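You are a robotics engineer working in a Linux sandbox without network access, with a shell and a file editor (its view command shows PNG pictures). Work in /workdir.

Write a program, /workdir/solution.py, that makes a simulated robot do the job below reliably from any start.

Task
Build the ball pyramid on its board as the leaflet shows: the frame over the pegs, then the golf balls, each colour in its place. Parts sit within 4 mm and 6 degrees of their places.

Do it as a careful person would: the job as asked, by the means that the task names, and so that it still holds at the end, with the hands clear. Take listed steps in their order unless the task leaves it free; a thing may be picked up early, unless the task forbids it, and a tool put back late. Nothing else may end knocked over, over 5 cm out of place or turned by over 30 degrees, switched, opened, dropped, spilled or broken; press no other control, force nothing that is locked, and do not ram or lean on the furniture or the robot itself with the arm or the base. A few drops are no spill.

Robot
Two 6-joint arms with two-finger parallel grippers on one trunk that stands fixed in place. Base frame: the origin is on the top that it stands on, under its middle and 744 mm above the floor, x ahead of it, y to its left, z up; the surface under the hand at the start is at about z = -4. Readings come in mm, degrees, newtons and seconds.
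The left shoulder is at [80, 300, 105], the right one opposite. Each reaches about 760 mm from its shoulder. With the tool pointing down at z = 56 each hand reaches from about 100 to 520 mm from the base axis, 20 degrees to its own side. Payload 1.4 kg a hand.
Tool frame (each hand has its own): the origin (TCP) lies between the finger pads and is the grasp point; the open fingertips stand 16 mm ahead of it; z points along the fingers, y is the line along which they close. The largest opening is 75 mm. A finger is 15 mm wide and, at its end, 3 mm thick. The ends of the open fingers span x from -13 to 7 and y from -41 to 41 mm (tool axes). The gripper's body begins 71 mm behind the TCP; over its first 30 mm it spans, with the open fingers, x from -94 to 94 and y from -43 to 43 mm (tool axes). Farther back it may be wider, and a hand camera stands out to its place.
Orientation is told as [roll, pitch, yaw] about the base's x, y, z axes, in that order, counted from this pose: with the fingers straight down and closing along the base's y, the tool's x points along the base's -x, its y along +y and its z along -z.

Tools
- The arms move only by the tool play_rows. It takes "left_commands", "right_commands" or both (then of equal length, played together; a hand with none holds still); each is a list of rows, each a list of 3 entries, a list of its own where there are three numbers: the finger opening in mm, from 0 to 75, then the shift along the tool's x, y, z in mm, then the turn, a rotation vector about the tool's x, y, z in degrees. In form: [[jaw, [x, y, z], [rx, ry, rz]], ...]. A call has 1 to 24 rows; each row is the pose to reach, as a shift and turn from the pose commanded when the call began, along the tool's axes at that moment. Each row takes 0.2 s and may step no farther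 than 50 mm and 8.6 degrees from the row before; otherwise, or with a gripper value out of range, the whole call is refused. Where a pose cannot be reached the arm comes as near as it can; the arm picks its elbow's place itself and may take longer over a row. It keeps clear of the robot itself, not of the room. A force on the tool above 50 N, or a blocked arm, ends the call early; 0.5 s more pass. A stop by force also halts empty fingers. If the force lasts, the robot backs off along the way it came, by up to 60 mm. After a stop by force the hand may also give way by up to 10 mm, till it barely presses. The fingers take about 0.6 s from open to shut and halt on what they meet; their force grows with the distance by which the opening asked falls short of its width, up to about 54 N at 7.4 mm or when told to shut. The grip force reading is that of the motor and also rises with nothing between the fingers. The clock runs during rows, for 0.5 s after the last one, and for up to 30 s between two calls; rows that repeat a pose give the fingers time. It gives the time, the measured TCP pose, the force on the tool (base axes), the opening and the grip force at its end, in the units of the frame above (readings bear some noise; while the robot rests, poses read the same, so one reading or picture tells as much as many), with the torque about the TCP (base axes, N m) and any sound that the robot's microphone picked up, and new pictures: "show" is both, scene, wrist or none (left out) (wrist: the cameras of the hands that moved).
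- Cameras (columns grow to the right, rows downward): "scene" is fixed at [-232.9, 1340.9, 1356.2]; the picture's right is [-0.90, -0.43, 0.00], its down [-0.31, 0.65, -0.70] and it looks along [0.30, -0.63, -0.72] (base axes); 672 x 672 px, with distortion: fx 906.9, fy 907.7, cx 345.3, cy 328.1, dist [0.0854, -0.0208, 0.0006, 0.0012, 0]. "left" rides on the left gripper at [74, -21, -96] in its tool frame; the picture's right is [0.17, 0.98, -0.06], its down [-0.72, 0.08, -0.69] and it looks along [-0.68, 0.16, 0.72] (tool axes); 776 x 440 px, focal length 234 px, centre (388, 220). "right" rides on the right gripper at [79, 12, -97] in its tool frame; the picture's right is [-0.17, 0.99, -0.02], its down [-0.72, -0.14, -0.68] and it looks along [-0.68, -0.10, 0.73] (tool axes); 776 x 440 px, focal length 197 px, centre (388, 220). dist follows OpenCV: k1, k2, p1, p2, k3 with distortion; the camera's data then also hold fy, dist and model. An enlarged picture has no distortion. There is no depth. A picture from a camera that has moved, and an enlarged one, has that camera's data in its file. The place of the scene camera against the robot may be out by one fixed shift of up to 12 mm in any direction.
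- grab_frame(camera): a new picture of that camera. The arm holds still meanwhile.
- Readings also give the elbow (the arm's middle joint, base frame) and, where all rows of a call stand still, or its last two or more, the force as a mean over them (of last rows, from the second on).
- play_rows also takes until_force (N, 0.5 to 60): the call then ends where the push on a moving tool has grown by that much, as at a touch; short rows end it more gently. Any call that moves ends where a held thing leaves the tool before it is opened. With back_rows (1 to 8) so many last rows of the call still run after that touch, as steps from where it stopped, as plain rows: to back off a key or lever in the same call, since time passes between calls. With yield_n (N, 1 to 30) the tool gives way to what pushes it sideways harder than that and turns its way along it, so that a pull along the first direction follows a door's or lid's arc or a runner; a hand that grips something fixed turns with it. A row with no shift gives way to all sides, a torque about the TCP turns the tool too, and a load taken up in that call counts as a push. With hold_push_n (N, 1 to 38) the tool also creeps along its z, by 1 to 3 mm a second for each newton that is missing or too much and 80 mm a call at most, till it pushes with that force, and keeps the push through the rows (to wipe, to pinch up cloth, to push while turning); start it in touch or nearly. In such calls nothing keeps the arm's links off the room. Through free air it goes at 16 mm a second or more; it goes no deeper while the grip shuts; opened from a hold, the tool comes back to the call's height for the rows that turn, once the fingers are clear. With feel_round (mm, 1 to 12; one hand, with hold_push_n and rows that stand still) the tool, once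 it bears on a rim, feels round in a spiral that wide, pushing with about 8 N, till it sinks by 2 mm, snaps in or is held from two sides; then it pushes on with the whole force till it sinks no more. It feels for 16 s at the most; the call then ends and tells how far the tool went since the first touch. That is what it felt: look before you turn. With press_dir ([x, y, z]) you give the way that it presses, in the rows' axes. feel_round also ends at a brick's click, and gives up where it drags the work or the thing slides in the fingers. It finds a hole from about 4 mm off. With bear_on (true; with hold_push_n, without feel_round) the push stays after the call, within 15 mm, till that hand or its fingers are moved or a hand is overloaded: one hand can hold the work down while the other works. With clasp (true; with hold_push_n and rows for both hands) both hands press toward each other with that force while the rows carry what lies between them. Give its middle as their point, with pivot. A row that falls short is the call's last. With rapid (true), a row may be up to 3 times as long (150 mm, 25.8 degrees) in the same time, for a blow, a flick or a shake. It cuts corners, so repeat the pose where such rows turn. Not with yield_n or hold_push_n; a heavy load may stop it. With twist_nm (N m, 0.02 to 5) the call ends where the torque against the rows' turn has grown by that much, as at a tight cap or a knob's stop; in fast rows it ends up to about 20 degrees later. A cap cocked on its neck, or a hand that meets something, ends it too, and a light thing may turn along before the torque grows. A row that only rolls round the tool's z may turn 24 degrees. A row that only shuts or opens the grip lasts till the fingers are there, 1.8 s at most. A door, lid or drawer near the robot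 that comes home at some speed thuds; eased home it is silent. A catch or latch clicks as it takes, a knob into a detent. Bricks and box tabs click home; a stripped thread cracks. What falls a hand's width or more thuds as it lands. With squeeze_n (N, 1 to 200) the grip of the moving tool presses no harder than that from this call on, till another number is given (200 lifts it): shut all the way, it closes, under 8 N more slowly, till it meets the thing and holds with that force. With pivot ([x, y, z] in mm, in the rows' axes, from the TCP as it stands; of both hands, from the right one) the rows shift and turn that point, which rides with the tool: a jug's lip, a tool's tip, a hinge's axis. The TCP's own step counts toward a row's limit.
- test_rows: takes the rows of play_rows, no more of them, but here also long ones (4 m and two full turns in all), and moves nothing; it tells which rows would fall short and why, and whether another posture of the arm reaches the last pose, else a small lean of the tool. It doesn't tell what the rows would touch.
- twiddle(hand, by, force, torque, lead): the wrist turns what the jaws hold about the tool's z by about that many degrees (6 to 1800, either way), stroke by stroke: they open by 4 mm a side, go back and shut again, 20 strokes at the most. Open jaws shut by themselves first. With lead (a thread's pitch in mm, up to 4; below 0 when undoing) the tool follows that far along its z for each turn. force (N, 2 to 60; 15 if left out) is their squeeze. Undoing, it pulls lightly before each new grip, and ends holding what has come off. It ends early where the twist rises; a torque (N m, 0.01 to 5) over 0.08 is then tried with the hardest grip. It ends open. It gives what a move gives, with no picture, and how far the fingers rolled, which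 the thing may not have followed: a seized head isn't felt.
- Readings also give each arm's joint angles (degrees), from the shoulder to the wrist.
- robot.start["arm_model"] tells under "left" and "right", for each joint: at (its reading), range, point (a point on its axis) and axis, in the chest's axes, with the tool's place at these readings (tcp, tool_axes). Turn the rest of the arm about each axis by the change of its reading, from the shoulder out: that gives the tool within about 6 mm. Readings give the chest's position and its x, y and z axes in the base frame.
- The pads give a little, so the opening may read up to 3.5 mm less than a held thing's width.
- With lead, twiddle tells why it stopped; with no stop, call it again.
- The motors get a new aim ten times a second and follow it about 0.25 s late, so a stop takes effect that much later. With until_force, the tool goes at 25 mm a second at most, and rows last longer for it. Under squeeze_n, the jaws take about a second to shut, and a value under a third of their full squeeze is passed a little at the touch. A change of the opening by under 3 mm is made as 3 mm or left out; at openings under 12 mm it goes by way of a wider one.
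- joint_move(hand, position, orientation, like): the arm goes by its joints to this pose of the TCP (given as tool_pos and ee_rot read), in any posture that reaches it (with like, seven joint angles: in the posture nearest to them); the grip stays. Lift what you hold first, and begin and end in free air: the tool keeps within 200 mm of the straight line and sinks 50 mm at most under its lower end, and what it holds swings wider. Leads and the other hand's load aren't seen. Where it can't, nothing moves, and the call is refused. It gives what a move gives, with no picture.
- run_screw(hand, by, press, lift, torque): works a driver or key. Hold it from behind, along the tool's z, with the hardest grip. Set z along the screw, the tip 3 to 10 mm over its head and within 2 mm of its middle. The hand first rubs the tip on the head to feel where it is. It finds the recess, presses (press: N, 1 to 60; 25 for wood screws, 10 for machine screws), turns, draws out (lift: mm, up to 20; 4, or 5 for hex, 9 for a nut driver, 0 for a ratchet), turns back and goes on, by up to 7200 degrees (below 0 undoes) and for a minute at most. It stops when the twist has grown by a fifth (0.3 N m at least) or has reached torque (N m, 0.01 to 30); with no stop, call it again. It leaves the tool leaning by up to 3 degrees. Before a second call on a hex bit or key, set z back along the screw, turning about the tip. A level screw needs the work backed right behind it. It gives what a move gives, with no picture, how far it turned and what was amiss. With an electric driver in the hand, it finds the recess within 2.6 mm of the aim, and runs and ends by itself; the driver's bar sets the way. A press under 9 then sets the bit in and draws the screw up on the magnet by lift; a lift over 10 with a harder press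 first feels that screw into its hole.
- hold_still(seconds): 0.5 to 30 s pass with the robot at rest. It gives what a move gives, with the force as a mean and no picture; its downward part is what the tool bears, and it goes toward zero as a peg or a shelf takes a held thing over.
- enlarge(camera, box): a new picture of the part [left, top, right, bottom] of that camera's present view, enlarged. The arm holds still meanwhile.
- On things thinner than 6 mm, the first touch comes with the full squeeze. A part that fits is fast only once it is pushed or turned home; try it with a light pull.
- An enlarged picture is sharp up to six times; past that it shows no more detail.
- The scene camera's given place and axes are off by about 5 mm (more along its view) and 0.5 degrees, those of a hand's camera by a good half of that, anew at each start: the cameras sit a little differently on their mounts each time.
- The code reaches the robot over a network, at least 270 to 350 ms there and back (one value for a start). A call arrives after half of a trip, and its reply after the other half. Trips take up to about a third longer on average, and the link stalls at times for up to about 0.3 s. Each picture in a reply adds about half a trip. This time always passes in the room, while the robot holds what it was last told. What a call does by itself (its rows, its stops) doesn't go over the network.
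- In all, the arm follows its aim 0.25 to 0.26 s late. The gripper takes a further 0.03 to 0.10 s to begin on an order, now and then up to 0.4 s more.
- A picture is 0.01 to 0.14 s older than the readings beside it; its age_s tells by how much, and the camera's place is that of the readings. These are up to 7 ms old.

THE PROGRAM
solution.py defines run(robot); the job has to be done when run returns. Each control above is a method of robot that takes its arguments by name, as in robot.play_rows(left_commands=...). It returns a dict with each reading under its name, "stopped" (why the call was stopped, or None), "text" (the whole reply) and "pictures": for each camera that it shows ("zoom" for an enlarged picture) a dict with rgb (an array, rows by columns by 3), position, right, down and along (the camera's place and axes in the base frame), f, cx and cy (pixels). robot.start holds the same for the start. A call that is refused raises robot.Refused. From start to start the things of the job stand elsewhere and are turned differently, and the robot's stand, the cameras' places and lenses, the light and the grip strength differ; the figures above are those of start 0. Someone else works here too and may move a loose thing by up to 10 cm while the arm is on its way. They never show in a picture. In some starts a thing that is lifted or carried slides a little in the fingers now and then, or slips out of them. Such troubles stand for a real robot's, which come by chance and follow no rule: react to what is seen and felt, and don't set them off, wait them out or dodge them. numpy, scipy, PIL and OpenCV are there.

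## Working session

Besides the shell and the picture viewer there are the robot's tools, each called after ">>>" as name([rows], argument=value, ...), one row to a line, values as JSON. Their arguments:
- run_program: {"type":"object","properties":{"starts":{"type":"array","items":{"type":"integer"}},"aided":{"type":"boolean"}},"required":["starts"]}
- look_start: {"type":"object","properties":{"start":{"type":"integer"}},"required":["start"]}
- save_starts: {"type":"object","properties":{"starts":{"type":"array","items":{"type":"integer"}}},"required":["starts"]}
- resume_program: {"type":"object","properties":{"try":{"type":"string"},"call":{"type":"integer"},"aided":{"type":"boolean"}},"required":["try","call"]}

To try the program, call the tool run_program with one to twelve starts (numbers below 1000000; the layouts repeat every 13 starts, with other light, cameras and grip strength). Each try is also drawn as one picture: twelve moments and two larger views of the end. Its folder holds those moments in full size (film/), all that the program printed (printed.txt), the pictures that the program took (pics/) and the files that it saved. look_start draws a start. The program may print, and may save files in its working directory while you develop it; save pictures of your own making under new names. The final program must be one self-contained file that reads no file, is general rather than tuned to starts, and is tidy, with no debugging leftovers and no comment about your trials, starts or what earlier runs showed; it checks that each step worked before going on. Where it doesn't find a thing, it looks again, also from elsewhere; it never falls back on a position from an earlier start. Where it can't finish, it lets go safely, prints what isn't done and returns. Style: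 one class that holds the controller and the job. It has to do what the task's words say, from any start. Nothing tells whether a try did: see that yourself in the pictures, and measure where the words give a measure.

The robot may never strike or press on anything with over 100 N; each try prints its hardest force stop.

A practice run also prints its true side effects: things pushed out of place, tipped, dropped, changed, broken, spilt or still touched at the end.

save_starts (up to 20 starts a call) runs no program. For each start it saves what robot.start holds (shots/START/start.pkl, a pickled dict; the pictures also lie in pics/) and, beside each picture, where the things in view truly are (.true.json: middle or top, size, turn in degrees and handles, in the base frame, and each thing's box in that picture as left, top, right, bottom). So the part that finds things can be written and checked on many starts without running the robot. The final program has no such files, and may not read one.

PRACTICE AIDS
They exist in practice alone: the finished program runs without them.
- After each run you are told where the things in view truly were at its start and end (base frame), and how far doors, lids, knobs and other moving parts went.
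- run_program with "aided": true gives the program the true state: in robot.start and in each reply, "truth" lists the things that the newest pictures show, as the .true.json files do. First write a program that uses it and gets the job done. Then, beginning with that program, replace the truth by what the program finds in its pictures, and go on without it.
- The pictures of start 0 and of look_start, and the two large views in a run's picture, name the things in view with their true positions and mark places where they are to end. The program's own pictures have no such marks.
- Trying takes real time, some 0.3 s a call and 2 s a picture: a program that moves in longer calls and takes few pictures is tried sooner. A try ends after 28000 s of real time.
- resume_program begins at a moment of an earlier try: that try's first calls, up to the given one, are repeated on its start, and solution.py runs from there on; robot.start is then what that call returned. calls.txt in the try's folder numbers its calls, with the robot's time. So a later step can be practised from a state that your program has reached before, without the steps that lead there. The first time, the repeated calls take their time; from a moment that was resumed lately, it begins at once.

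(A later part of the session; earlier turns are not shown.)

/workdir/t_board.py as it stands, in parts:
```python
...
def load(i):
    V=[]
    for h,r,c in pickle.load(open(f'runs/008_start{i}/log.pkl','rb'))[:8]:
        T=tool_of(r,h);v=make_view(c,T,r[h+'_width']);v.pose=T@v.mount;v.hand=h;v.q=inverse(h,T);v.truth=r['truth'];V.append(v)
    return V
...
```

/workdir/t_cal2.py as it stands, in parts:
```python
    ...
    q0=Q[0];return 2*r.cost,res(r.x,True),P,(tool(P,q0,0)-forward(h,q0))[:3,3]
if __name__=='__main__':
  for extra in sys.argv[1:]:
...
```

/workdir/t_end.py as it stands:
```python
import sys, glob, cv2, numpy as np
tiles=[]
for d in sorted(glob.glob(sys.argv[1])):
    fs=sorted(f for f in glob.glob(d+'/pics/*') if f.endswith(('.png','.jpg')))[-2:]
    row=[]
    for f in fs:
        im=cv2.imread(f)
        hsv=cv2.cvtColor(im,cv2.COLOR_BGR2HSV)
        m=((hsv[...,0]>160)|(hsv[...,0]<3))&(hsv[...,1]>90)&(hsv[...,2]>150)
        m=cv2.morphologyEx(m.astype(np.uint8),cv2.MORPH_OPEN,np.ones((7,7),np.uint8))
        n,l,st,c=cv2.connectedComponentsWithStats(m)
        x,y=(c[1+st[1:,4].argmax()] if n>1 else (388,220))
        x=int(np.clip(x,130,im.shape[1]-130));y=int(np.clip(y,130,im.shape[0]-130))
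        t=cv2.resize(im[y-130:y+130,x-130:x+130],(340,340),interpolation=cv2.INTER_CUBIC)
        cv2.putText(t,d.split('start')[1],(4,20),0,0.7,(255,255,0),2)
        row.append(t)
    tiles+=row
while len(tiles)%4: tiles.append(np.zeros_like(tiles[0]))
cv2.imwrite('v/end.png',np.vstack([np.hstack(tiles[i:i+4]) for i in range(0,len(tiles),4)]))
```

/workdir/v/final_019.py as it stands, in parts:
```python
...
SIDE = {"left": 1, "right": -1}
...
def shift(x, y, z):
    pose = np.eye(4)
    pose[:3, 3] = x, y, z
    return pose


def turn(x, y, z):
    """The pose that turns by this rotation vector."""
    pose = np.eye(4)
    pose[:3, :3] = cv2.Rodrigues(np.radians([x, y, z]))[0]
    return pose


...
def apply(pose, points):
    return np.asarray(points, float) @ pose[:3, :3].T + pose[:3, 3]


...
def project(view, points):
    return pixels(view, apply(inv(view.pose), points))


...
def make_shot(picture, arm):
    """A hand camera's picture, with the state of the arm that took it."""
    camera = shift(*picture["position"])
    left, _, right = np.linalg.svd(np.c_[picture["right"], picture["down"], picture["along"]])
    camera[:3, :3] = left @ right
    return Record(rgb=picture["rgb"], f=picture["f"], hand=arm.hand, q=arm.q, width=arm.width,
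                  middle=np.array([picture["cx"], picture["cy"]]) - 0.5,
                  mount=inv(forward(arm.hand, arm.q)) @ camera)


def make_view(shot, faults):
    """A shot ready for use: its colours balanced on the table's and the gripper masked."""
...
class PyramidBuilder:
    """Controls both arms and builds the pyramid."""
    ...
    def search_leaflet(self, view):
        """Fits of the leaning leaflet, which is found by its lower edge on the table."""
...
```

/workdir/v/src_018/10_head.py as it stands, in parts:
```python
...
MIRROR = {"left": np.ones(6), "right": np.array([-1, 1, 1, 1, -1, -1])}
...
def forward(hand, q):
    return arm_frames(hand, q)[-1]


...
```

View /workdir/v/leaf13.png

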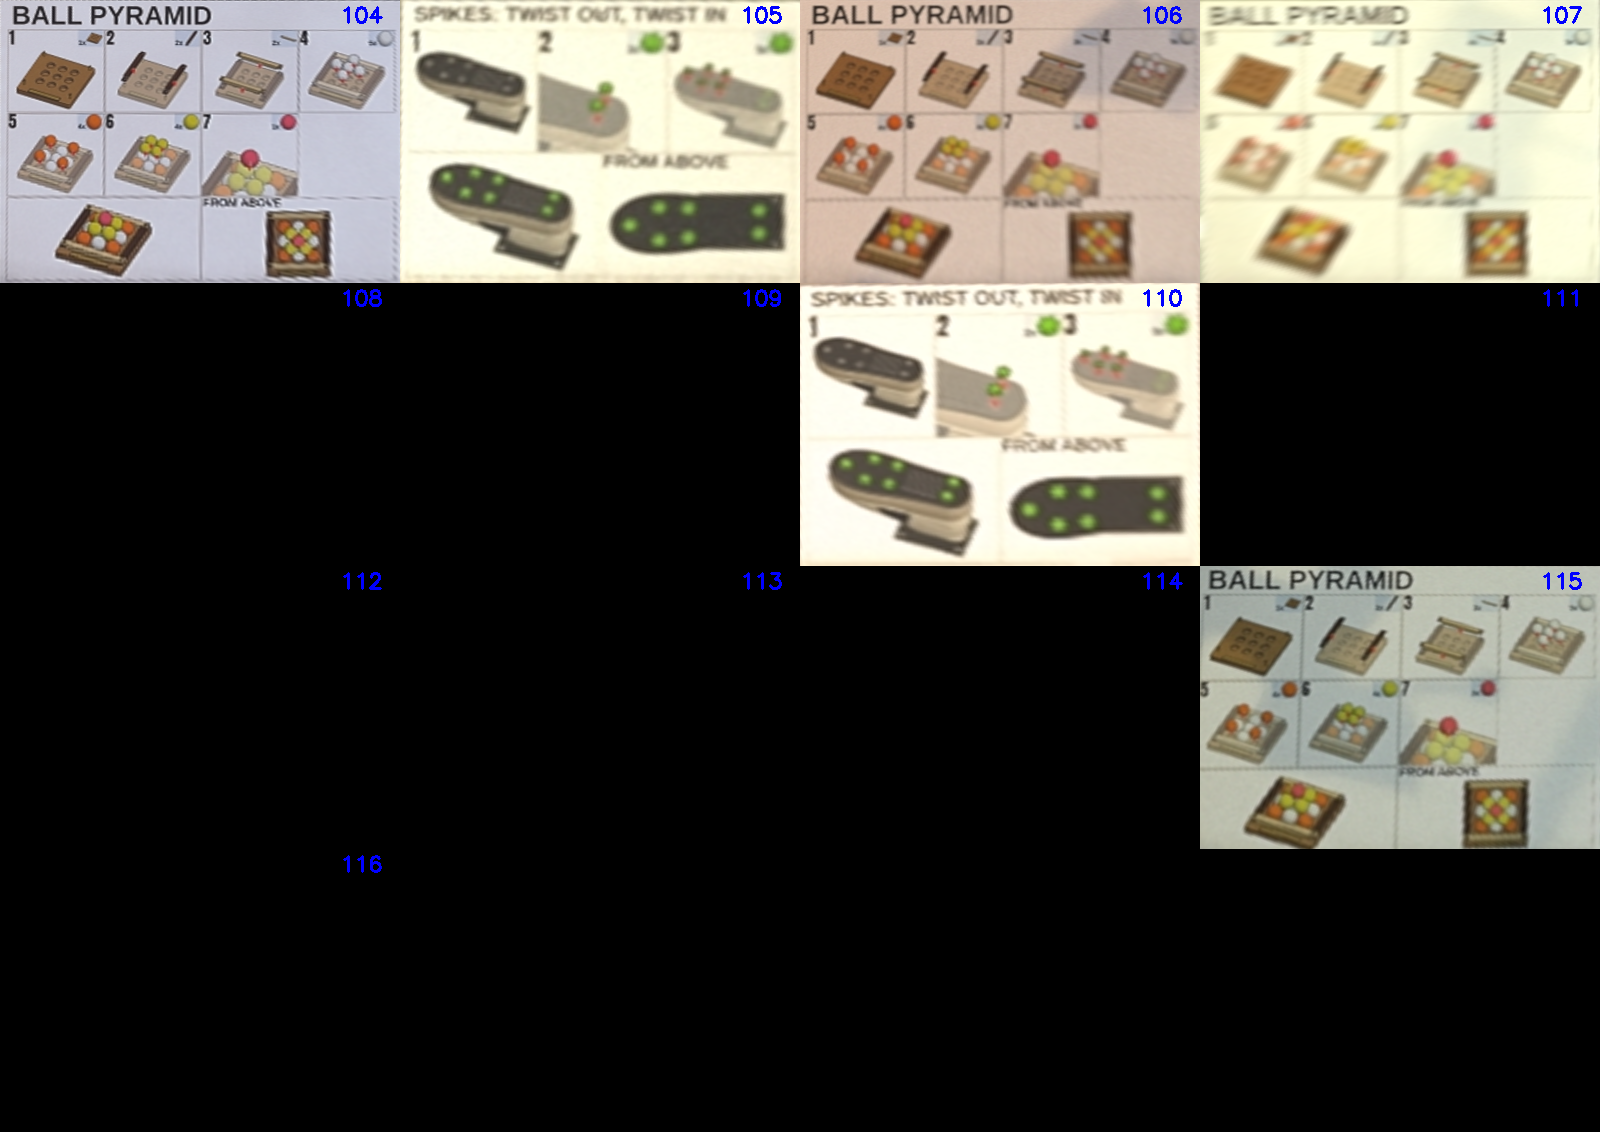

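```bash
cd /workdir && cat > t_leaf13.py <<'EOF'
import glob, cv2, numpy as np, json, os
import importlib.util
from numpy.linalg import inv, norm
spec=importlib.util.spec_from_file_location('S','v/final_019.py'); S=importlib.util.module_from_spec(spec); spec.loader.exec_module(S)
def view_of(f):
    j=json.load(open(f[:-3]+'json')); rgb=cv2.imread(f)[...,::-1].copy()
    cam=S.shift(*j['position']); u,_,v=np.linalg.svd(np.c_[j['right'],j['down'],j['along']]); cam[:3,:3]=u@v
    return j,rgb,cam
def mount(d,hand):
    j,rgb,cam=view_of(f'{d}/pics/000_{hand}.png')
    return inv(S.shift(396,296*S.SIDE[hand],119)@S.turn(0,1.2,0)@S.TOOL_DOWN)@cam
def view(d,f,M):
    j,rgb,cam=view_of(f); hand=f.split('_')[-1][:-4]
    S.true_camera=lambda shot,faults: cam
    v=S.make_view(S.Record(rgb=rgb,f=j['f'],hand=hand,q=None,width=14,middle=np.array([j['cx'],j['cy']])-.5,mount=M[hand],robot=[],load=[]),S.FAULT_MEAN)
    return v
RUNS=sorted(glob.glob('runs/019_*')+glob.glob('runs/020_*'),key=lambda d:d[-3:])
if __name__=='__main__':
    tiles=[]
    B=S.PyramidBuilder.__new__(S.PyramidBuilder); B.table=-4; B.scale=1
    for d in RUNS:
        M={h:mount(d,h) for h in S.SIDE}; best=(0,None)
        for f in [f for f in sorted(glob.glob(d+'/pics/*.png')) if 'scene' not in f][2:24]:
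            v=view(d,f,M)
            for fit in B.search_leaflet(v):
                if fit.shown>best[0]:
                    q=S.project(v,S.apply(fit.pose,fit.scale*np.array([[297,210,0],[297,-210,0],[0,210,0],[0,-210,0]])))
                    best=(fit.shown,cv2.warpPerspective(v.rgb[...,::-1].copy(),cv2.getPerspectiveTransform(np.float32(q),np.float32([[0,0],[340,0],[0,240],[340,240]])),(340,240),flags=cv2.INTER_CUBIC))
        t=best[1] if best[1] is not None else np.zeros((240,340,3),np.uint8)
        cv2.putText(t,d[-3:],(280,20),0,0.7,(255,0,0),2); tiles.append(t); print(d,round(best[0]))
    while len(tiles)%4: tiles.append(np.zeros_like(tiles[0]))
    cv2.imwrite('v/leaf13.png',np.vstack([np.hstack(tiles[i:i+4]) for i in range(0,len(tiles),4)]))
EOF
time python3 t_leaf13.py
```

```text
runs/019_start104 142
runs/019_start105 142
runs/019_start106 142
runs/019_start107 110
runs/019_start108 113
runs/019_start109 136
runs/020_start110 123
runs/020_start111 131
runs/020_start112 132
runs/020_start113 135
runs/020_start114 142
runs/019_start115 129
runs/020_start116 118
real	1m27.679s
user	1m27.341s
sys	0m1.469s
```

View /workdir/v/leaf13.png

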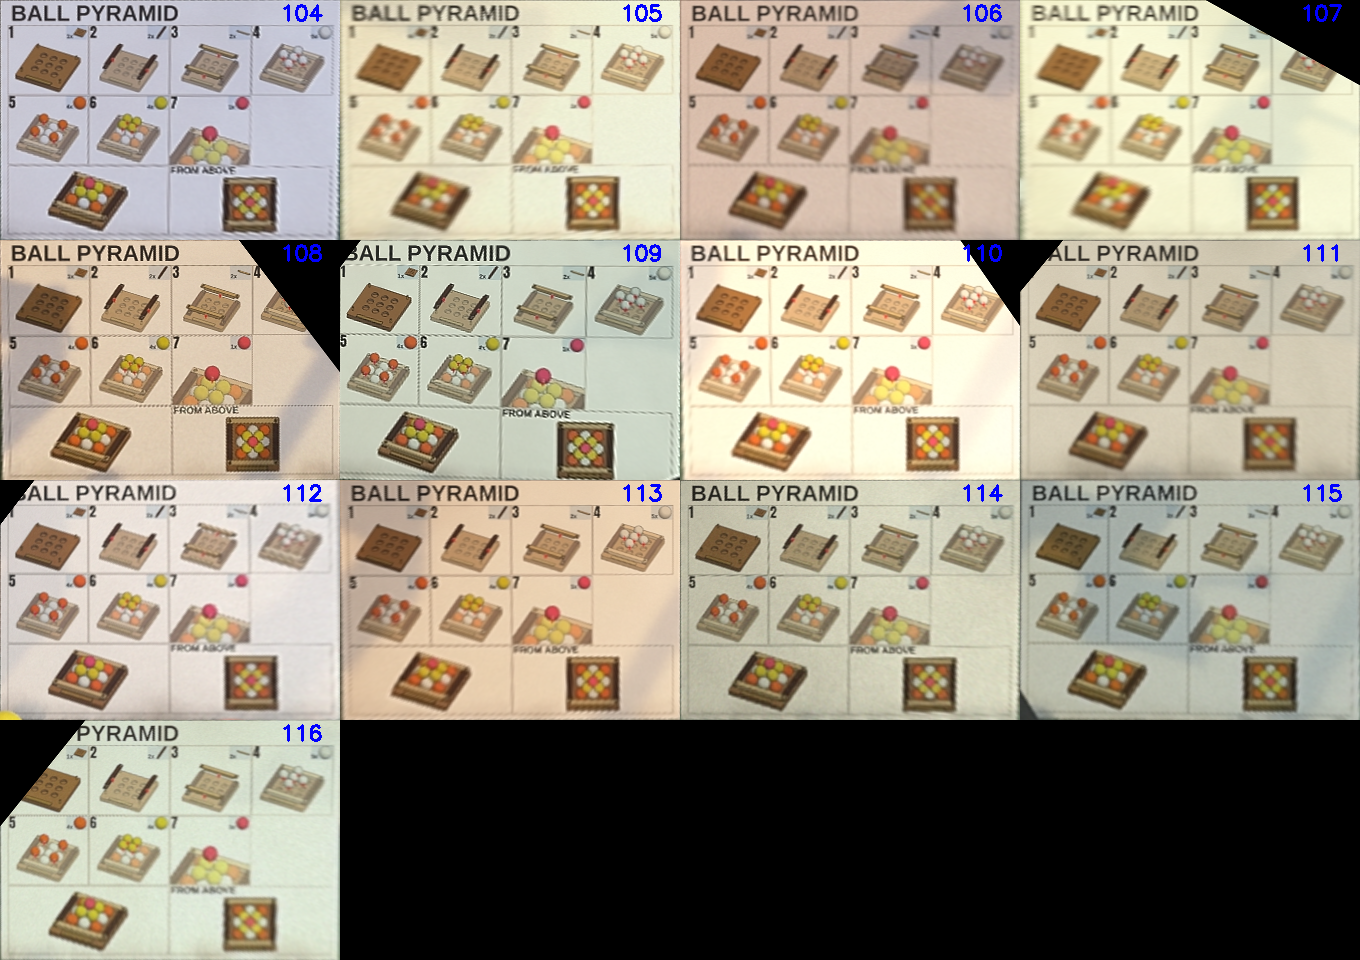

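```bash
cd /workdir && cat > t_trace.py <<'EOF'
from t_leaf13 import *
import sys
BO={104:(297,189),105:(345,-126),106:(298,186),107:(280,253),108:(294,-269),109:(257,302),110:(303,-251),111:(255,229),112:(282,-275),113:(236,-200),114:(275,206),115:(342,-273),116:(263,290)}
for d in RUNS:
    M={h:mount(d,h) for h in S.SIDE}; out=[]; b=np.array(BO[int(d[-3:])])
    for f in [f for f in sorted(glob.glob(d+'/pics/*.png')) if 'scene' not in f][24:]:
        j=json.load(open(f[:-3]+'json')); hand=f.split('_')[-1][:-4]
        cam=S.shift(*j['position']); cam[:3,:3]=np.c_[j['right'],j['down'],j['along']]
        T=cam@inv(M[hand]); p=T[:3,3]; ahead=S.apply(T,[0,0,40])
        on=norm(ahead[:2]-b)<125
        z=p[2]
        c=('V' if z>175 else 'B') if on else ('r' if z<66 else 'h' if z<125 else 'V')
        out.append((int(os.path.basename(f)[:3]),c))
    s=''.join(c for _,c in out)
    import re
    toks=[(m.start(),m.group()) for m in re.finditer(r'hrB+|hrhh(?=h)|V+|.',s)]
    print(d[-3:],' '.join(('P%d'%(len(t)-2)+('@%d'%out[i][0] if len(t)>6 else '') if t.startswith('hrB') else 'relay@%d'%out[i][0] if t=='hrhh' else t if t=='VV' else f'{t}@{out[i][0]}') for i,t in toks))
EOF
python3 t_trace.py
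```

```text
104 P3 P3 V@115 B@118 P4 P4 V@165 P3 P3 P4 P3 P4 P3 P3 P4 P4 P3 P3 P4 P3 h@416 r@418 V@424 B@427 VVV@431
105 P3 P3 V@115 B@118 P3 P4 V@163 P3 P4 P3 P3 P3 P3 P3 P4 P4 P3 P3 P4 P3 P4 VV
106 P3 P3 VV P3 P4 V@163 P3 P3 P3 P3 V@239 P3 P4 P4 P3 P5@318 P3 P3 P3 P3 P3 VV
107 P3 P3 VV P3 P3 VV P3 h@184 h@187 B@192 B@195 B@200 V@202 h@204 B@210 B@212 B@216 h@219 h@221 B@226 B@228 B@233 h@236 h@238 B@243 B@248 B@252 h@254 h@256 B@262 B@264 B@267 B@271 h@274 h@276 B@281 B@283 B@287 B@292 h@294 h@296 B@301 B@305 B@310 V@312 h@314 V@317 P3 V@342 h@344 B@349 B@353 B@357 V@360 h@362 B@367 B@371 B@375 h@378 h@380 B@386 B@388 B@392 h@394 h@397 B@402 B@405 B@409 h@411 h@413 V@418 B@421 VVV@425
108 h@72 r@75 V@80 h@84 V@91 relay@93 h@111 h@114 h@115 V@117 h@119 V@125 h@127 V@134 h@136 r@139 V@141 h@143 r@145 h@151 r@155 h@162 V@164 h@167 VVV@169 h@179 VV h@188 V@193 h@197 VV h@206 V@212 h@214 VV h@222 V@228 h@231 VV h@240 V@245 h@249 VVVVVVVVV@253 h@287 h@291 VVVV@295 h@309 VV h@318 VVVVVVVVVVVVVVVV@323 h@379 VV h@388 VVVVVVVV@394 h@422 h@425
109 h@74 r@76 V@82 h@84 h@91 h@94 r@96 V@102 h@104 V@111 h@113 V@116 h@118 r@120 h@122 h@125 r@127 V@133 h@137 V@144 h@146 r@148 h@154 r@157 h@164 r@167 h@171 VVV@173 h@184 VVVVV@188 h@202 V@207 P3 VVV@231 h@240 VVVV@245 h@260 VVVVVVV@264 r@289 r@291 h@296 V@298 h@300 VVV@304 h@314 r@316 r@319 h@323 V@326 h@328 h@333 r@335 h@339 VVVVVVVV@343 h@370 VV h@378 VVVVVV@384 h@404 VV h@412 VVVVV@417
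110 relay@72 h@90 relay@93 h@110 h@113 V@117 h@120 r@122 h@127 r@132 h@138 h@141 r@143 h@149 r@151 h@157 VVVVV@160 h@176 V@181 h@183 r@185 V@190 h@193 VV h@201 V@207 h@209 VVV@213 h@224 r@226 h@231 V@233 h@235 V@241 h@245 VVVVVV@249 P3 VVV@292 h@302 VVVVVVVVVVVVVVVVV@306 h@361 V@367 h@369 VVVV@373 h@385 VV h@393 VVV@398 r@409 V@412
111 P3 P3 V@113 B@116 P3 P7@137 P3 V@189 h@191 B@197 B@200 B@204 B@209 P3 V@230 h@232 B@237 B@239 B@243 V@246 h@248 B@253 B@255 B@259 V@262 h@264 B@269 B@271 B@273 B@278 B@282 V@284 h@286 B@292 B@296 B@300 h@302 h@304 B@310 B@312 B@316 h@318 h@320 B@326 B@328 B@332 h@335 h@337 B@343 B@346 B@350 V@352 h@354 B@360 B@363 B@365 B@369 V@371 h@373 B@378 B@380 B@385 h@387 h@389 B@394 B@398 B@402 h@405 h@407 V@412 B@414 VVV@418
112 V@74 h@76 V@82 h@87 V@94 h@96 r@98 V@104 h@106 h@113 VV h@120 r@123 h@128 r@131 h@137 h@140 r@142 h@147 r@150 h@156 V@159 h@161 VVVVVVVVVVVVVV@163 h@211 VV h@220 V@225 h@229 h@234 V@236 h@238 V@243 h@246 VVVV@250 h@264 VVVVVVV@268 h@289 VVVV@294 h@306 V@311 h@313 VVVVVVVVVVVV@317 h@353 VVVV@359 h@370 V@375 h@377 VVVVVVV@382 h@405
113 P3 P4 V@123 P3 P5@146 P3 P3 P3 P3 P4 P4 P3 P4 P3 P3 P3 P4 P3 P5@407 VV
114 P3 P4 V@115 P3 P3 VV P3 P3 P3 h@216 r@218 V@220 P3 P3 P3 P3 P3 P5@306 P3 P3 P3 P3 P3 VV
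115 P3 P3 V@115 B@117 P3 P3 V@159 h@161 P3 P3 P3 P3 P3 P3 P3 P3 P3 P3 P4 P4 P3 P3 VV
116 P5@74 P4 V@125 P3 P4 h@170 P3 P4 P3 P3 P3 P3 P3 P4 P3 P3 P3 P3 P3 P3 VV
```

```bash
cd /workdir && python3 - <<'EOF'
s=open('t_trace.py').read()
s=s.replace("for d in RUNS:\n","""def mount(d,hand):
    f=sorted(glob.glob(f'{d}/pics/*_{hand}.png'))[3]
    j,rgb,cam=view_of(f)
    return inv(S.forward(hand,S.MIRROR[hand]*(S.SURVEY-12*S.SWING)))@cam
for d in RUNS:
""",1)
open('t_trace.py','w').write(s)
EOF
python3 t_trace.py
```

```text
104 P3 P3 V@115 B@118 P4 P4 V@165 P3 P3 P4 P3 P4 P3 P3 P4 P4 P3 P3 P4 P3 h@416 r@418 V@424 B@427 B@431 VV
105 P3 P3 V@115 B@118 P3 P4 V@163 P3 P4 P3 P3 P3 P3 P3 P4 P4 P3 P3 P4 P3 P4 VV
106 P3 P3 VV P3 P4 V@163 P3 P3 P3 P3 V@239 P3 P4 P4 P3 P5@318 P3 P3 P3 P3 P3 VV
107 P3 P3 VV P3 P3 VV P3 h@184 h@187 B@192 B@195 B@200 h@202 h@204 B@210 B@212 B@216 P3 P3 h@254 h@256 B@262 B@264 B@267 B@271 P4 P3 h@312 r@314 V@317 P3 h@342 h@344 B@349 B@353 B@357 h@360 h@362 B@367 B@371 B@375 P3 P3 h@411 r@413 V@418 B@421 VVV@425
108 P3 P3 h@114 h@115 P3 h@136 r@139 h@141 P4 h@167 P3 P3 P3 P3 P3 P3 P4 P3 P3 P3 P3 P3 P3 h@404 r@406 V@411 B@415 VVV@420
109 P3 P3 V@113 B@116 h@118 r@120 h@122 P3 P4 V@171 P3 P4 P3 P3 P3 P4 P4 P4 P3 P3 P3 P3 P3 h@410 r@412 V@417 B@421 VVV@426
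110 P3 P3 V@113 B@117 P3 P3 VV P3 P3 P3 P3 P3 P3 P3 P3 P3 P3 P3 P3 P3 P3 h@409 V@412
111 P3 P5@94 P3 P7@137 P3 h@189 h@191 B@197 B@200 B@204 B@209 P3 h@230 h@232 B@237 B@239 B@243 h@246 h@248 B@253 B@255 B@259 h@262 h@264 B@269 B@271 B@273 B@278 B@282 P3 P3 P3 h@335 h@337 B@343 B@346 B@350 h@352 h@354 B@360 B@363 B@365 B@369 P3 P3 h@405 r@407 V@412 B@414 VVV@418
112 P3 P5@96 P3 P4 V@161 P3 P4 P3 P3 P3 P3 P3 P3 P3 P3 P3 P3 P3 P3 VV
113 P3 P4 V@123 P3 P5@146 P3 P3 P3 P3 P4 P4 P3 P4 P3 P3 P3 P4 P3 P5@407 VV
114 P3 P4 V@115 P3 P3 VV P3 P3 P3 h@216 r@218 V@220 P3 P3 P3 P3 P3 P5@306 P3 P3 P3 P3 P3 VV
115 P3 P3 V@115 B@117 P3 P3 V@159 h@161 P3 P3 P3 P3 P3 P3 P3 P3 P3 P3 P4 P4 P3 P3 VV
116 P5@74 P4 V@125 P3 P4 h@170 P3 P4 P3 P3 P3 P3 P3 P4 P3 P3 P3 P3 P3 P3 VV
```

```bash
cd /workdir && python3 - <<'EOF'
import glob,cv2,numpy as np,os
rows=[]
for st,a in ((106,236),(107,312),(108,136),(109,118),(114,216)):
    d=glob.glob(f'runs/0[12][09]_start{st}')[0]
    fs=[f for f in sorted(glob.glob(d+'/pics/*.png')) if int(os.path.basename(f)[:3])>=a][:4]
    r=[]
    for f in fs:
        t=cv2.resize(cv2.imread(f)[:,120:656],(402,330),interpolation=cv2.INTER_AREA); cv2.putText(t,f'{st} {os.path.basename(f)[:-4]}',(4,18),0,0.6,(255,255,0),2); r.append(t)
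    rows.append(np.hstack(r))
cv2.imwrite('v/anom.png',np.vstack(rows))
EOF
```

```text
(no output)
```

View /workdir/v/anom.png

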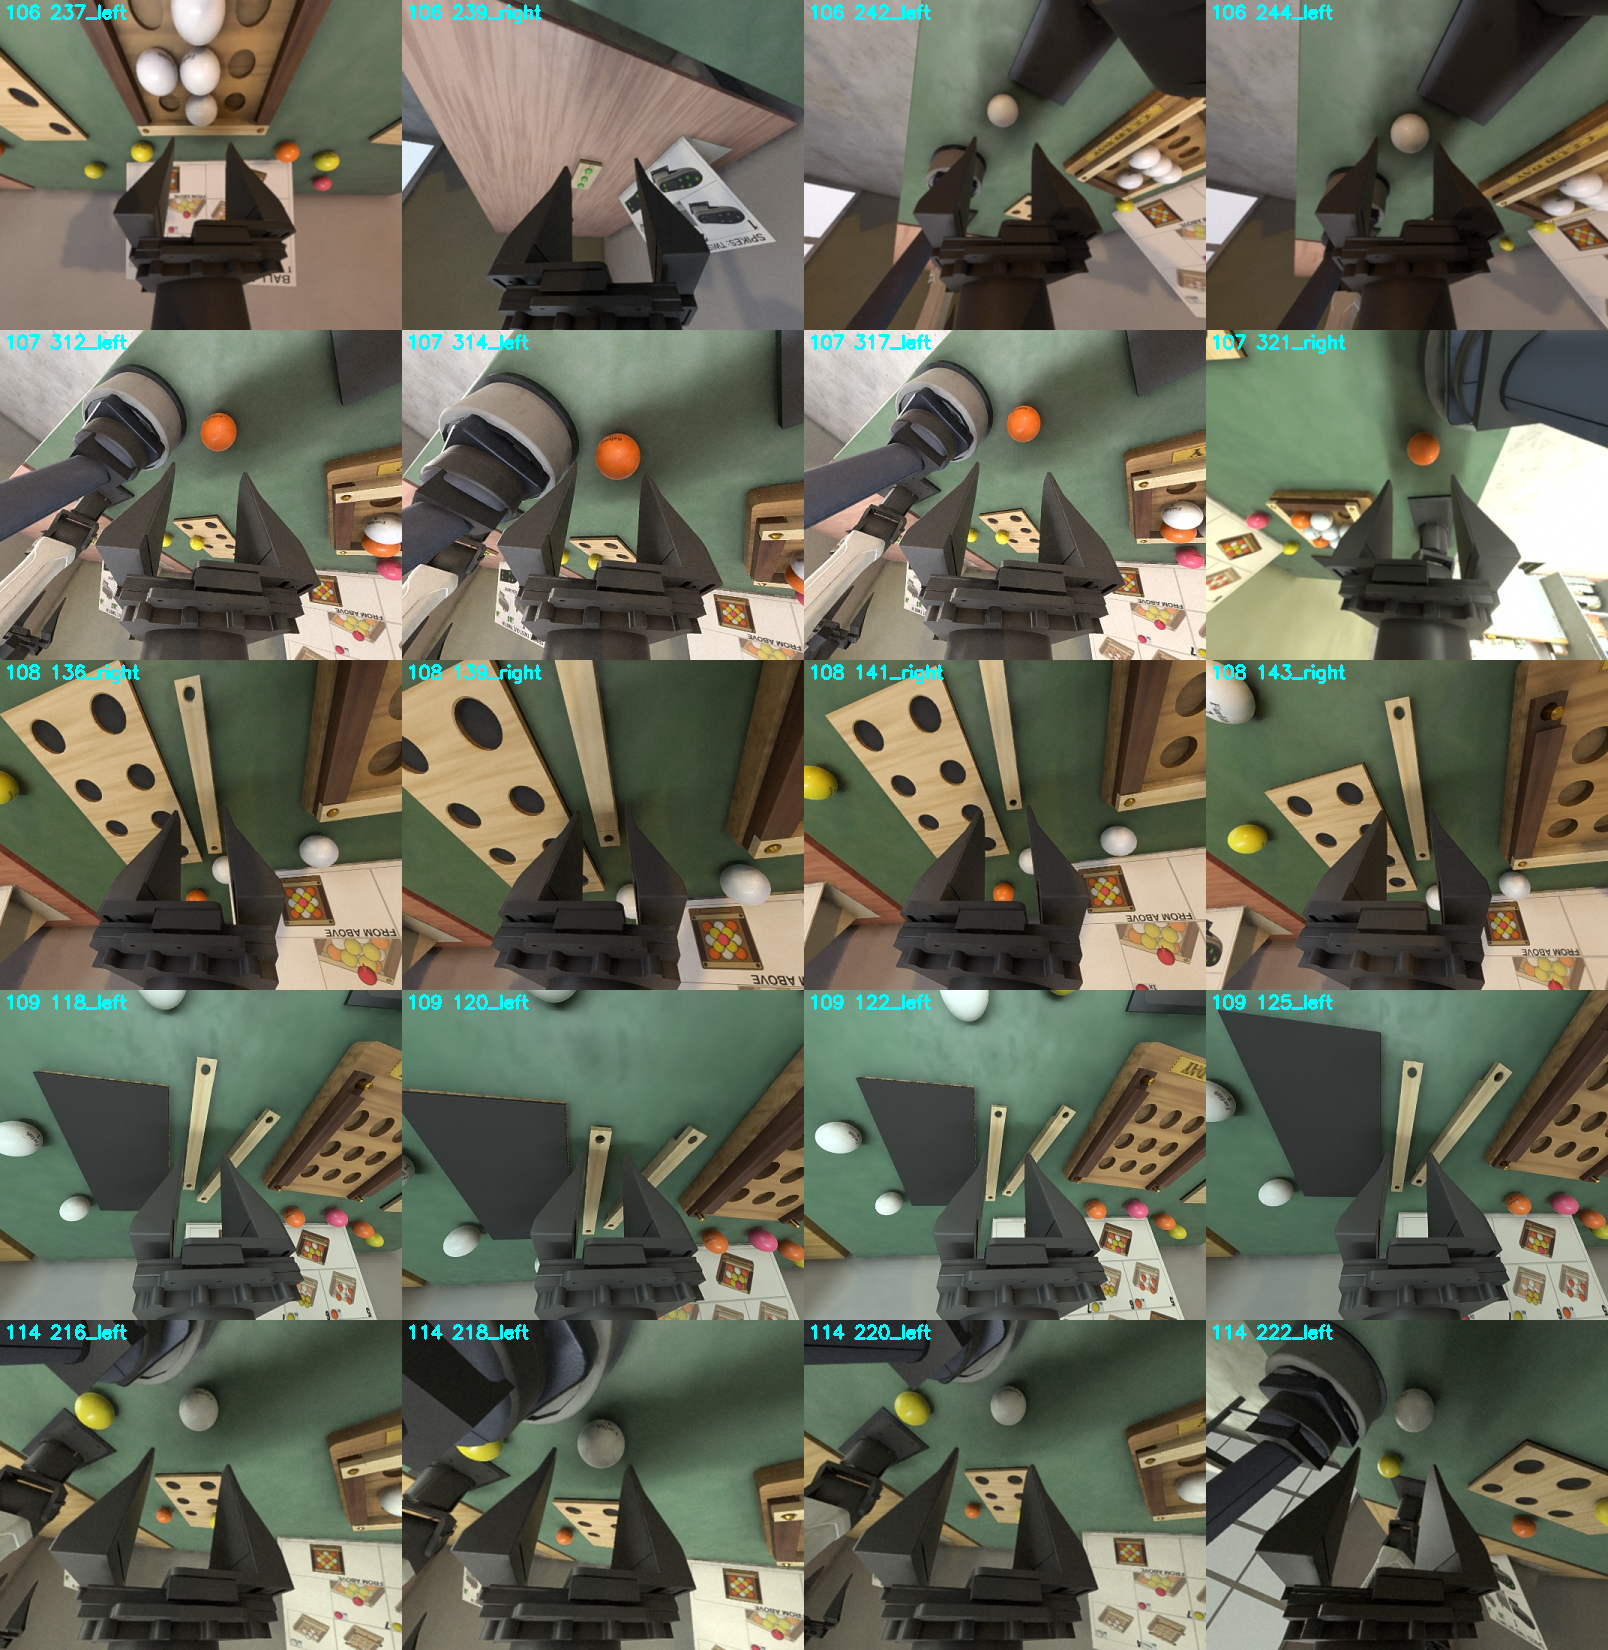

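```bash
cd /workdir && cat > t_seq.py <<'EOF'
import glob,cv2,numpy as np,os,sys
r=[]
for spec in sys.argv[1:]:
    st,a,n=map(int,spec.split(':'))
    d=sorted(glob.glob(f'runs/*_start{st}'))[-1]
    for f in [f for f in sorted(glob.glob(d+'/pics/*.png')) if int(os.path.basename(f)[:3])>=a][:n]:
        t=cv2.resize(cv2.imread(f)[:,120:656],(348,286),interpolation=cv2.INTER_AREA); cv2.putText(t,f'{st} {os.path.basename(f)[:-4]}',(4,18),0,0.6,(255,255,0),2); r.append(t)
while len(r)%4: r.append(0*r[0])
cv2.imwrite('v/anom.png',np.vstack([np.hstack(r[i:i+4]) for i in range(0,len(r),4)]))
EOF
python3 t_seq.py 111:140:8
```

```text
(no output)
```

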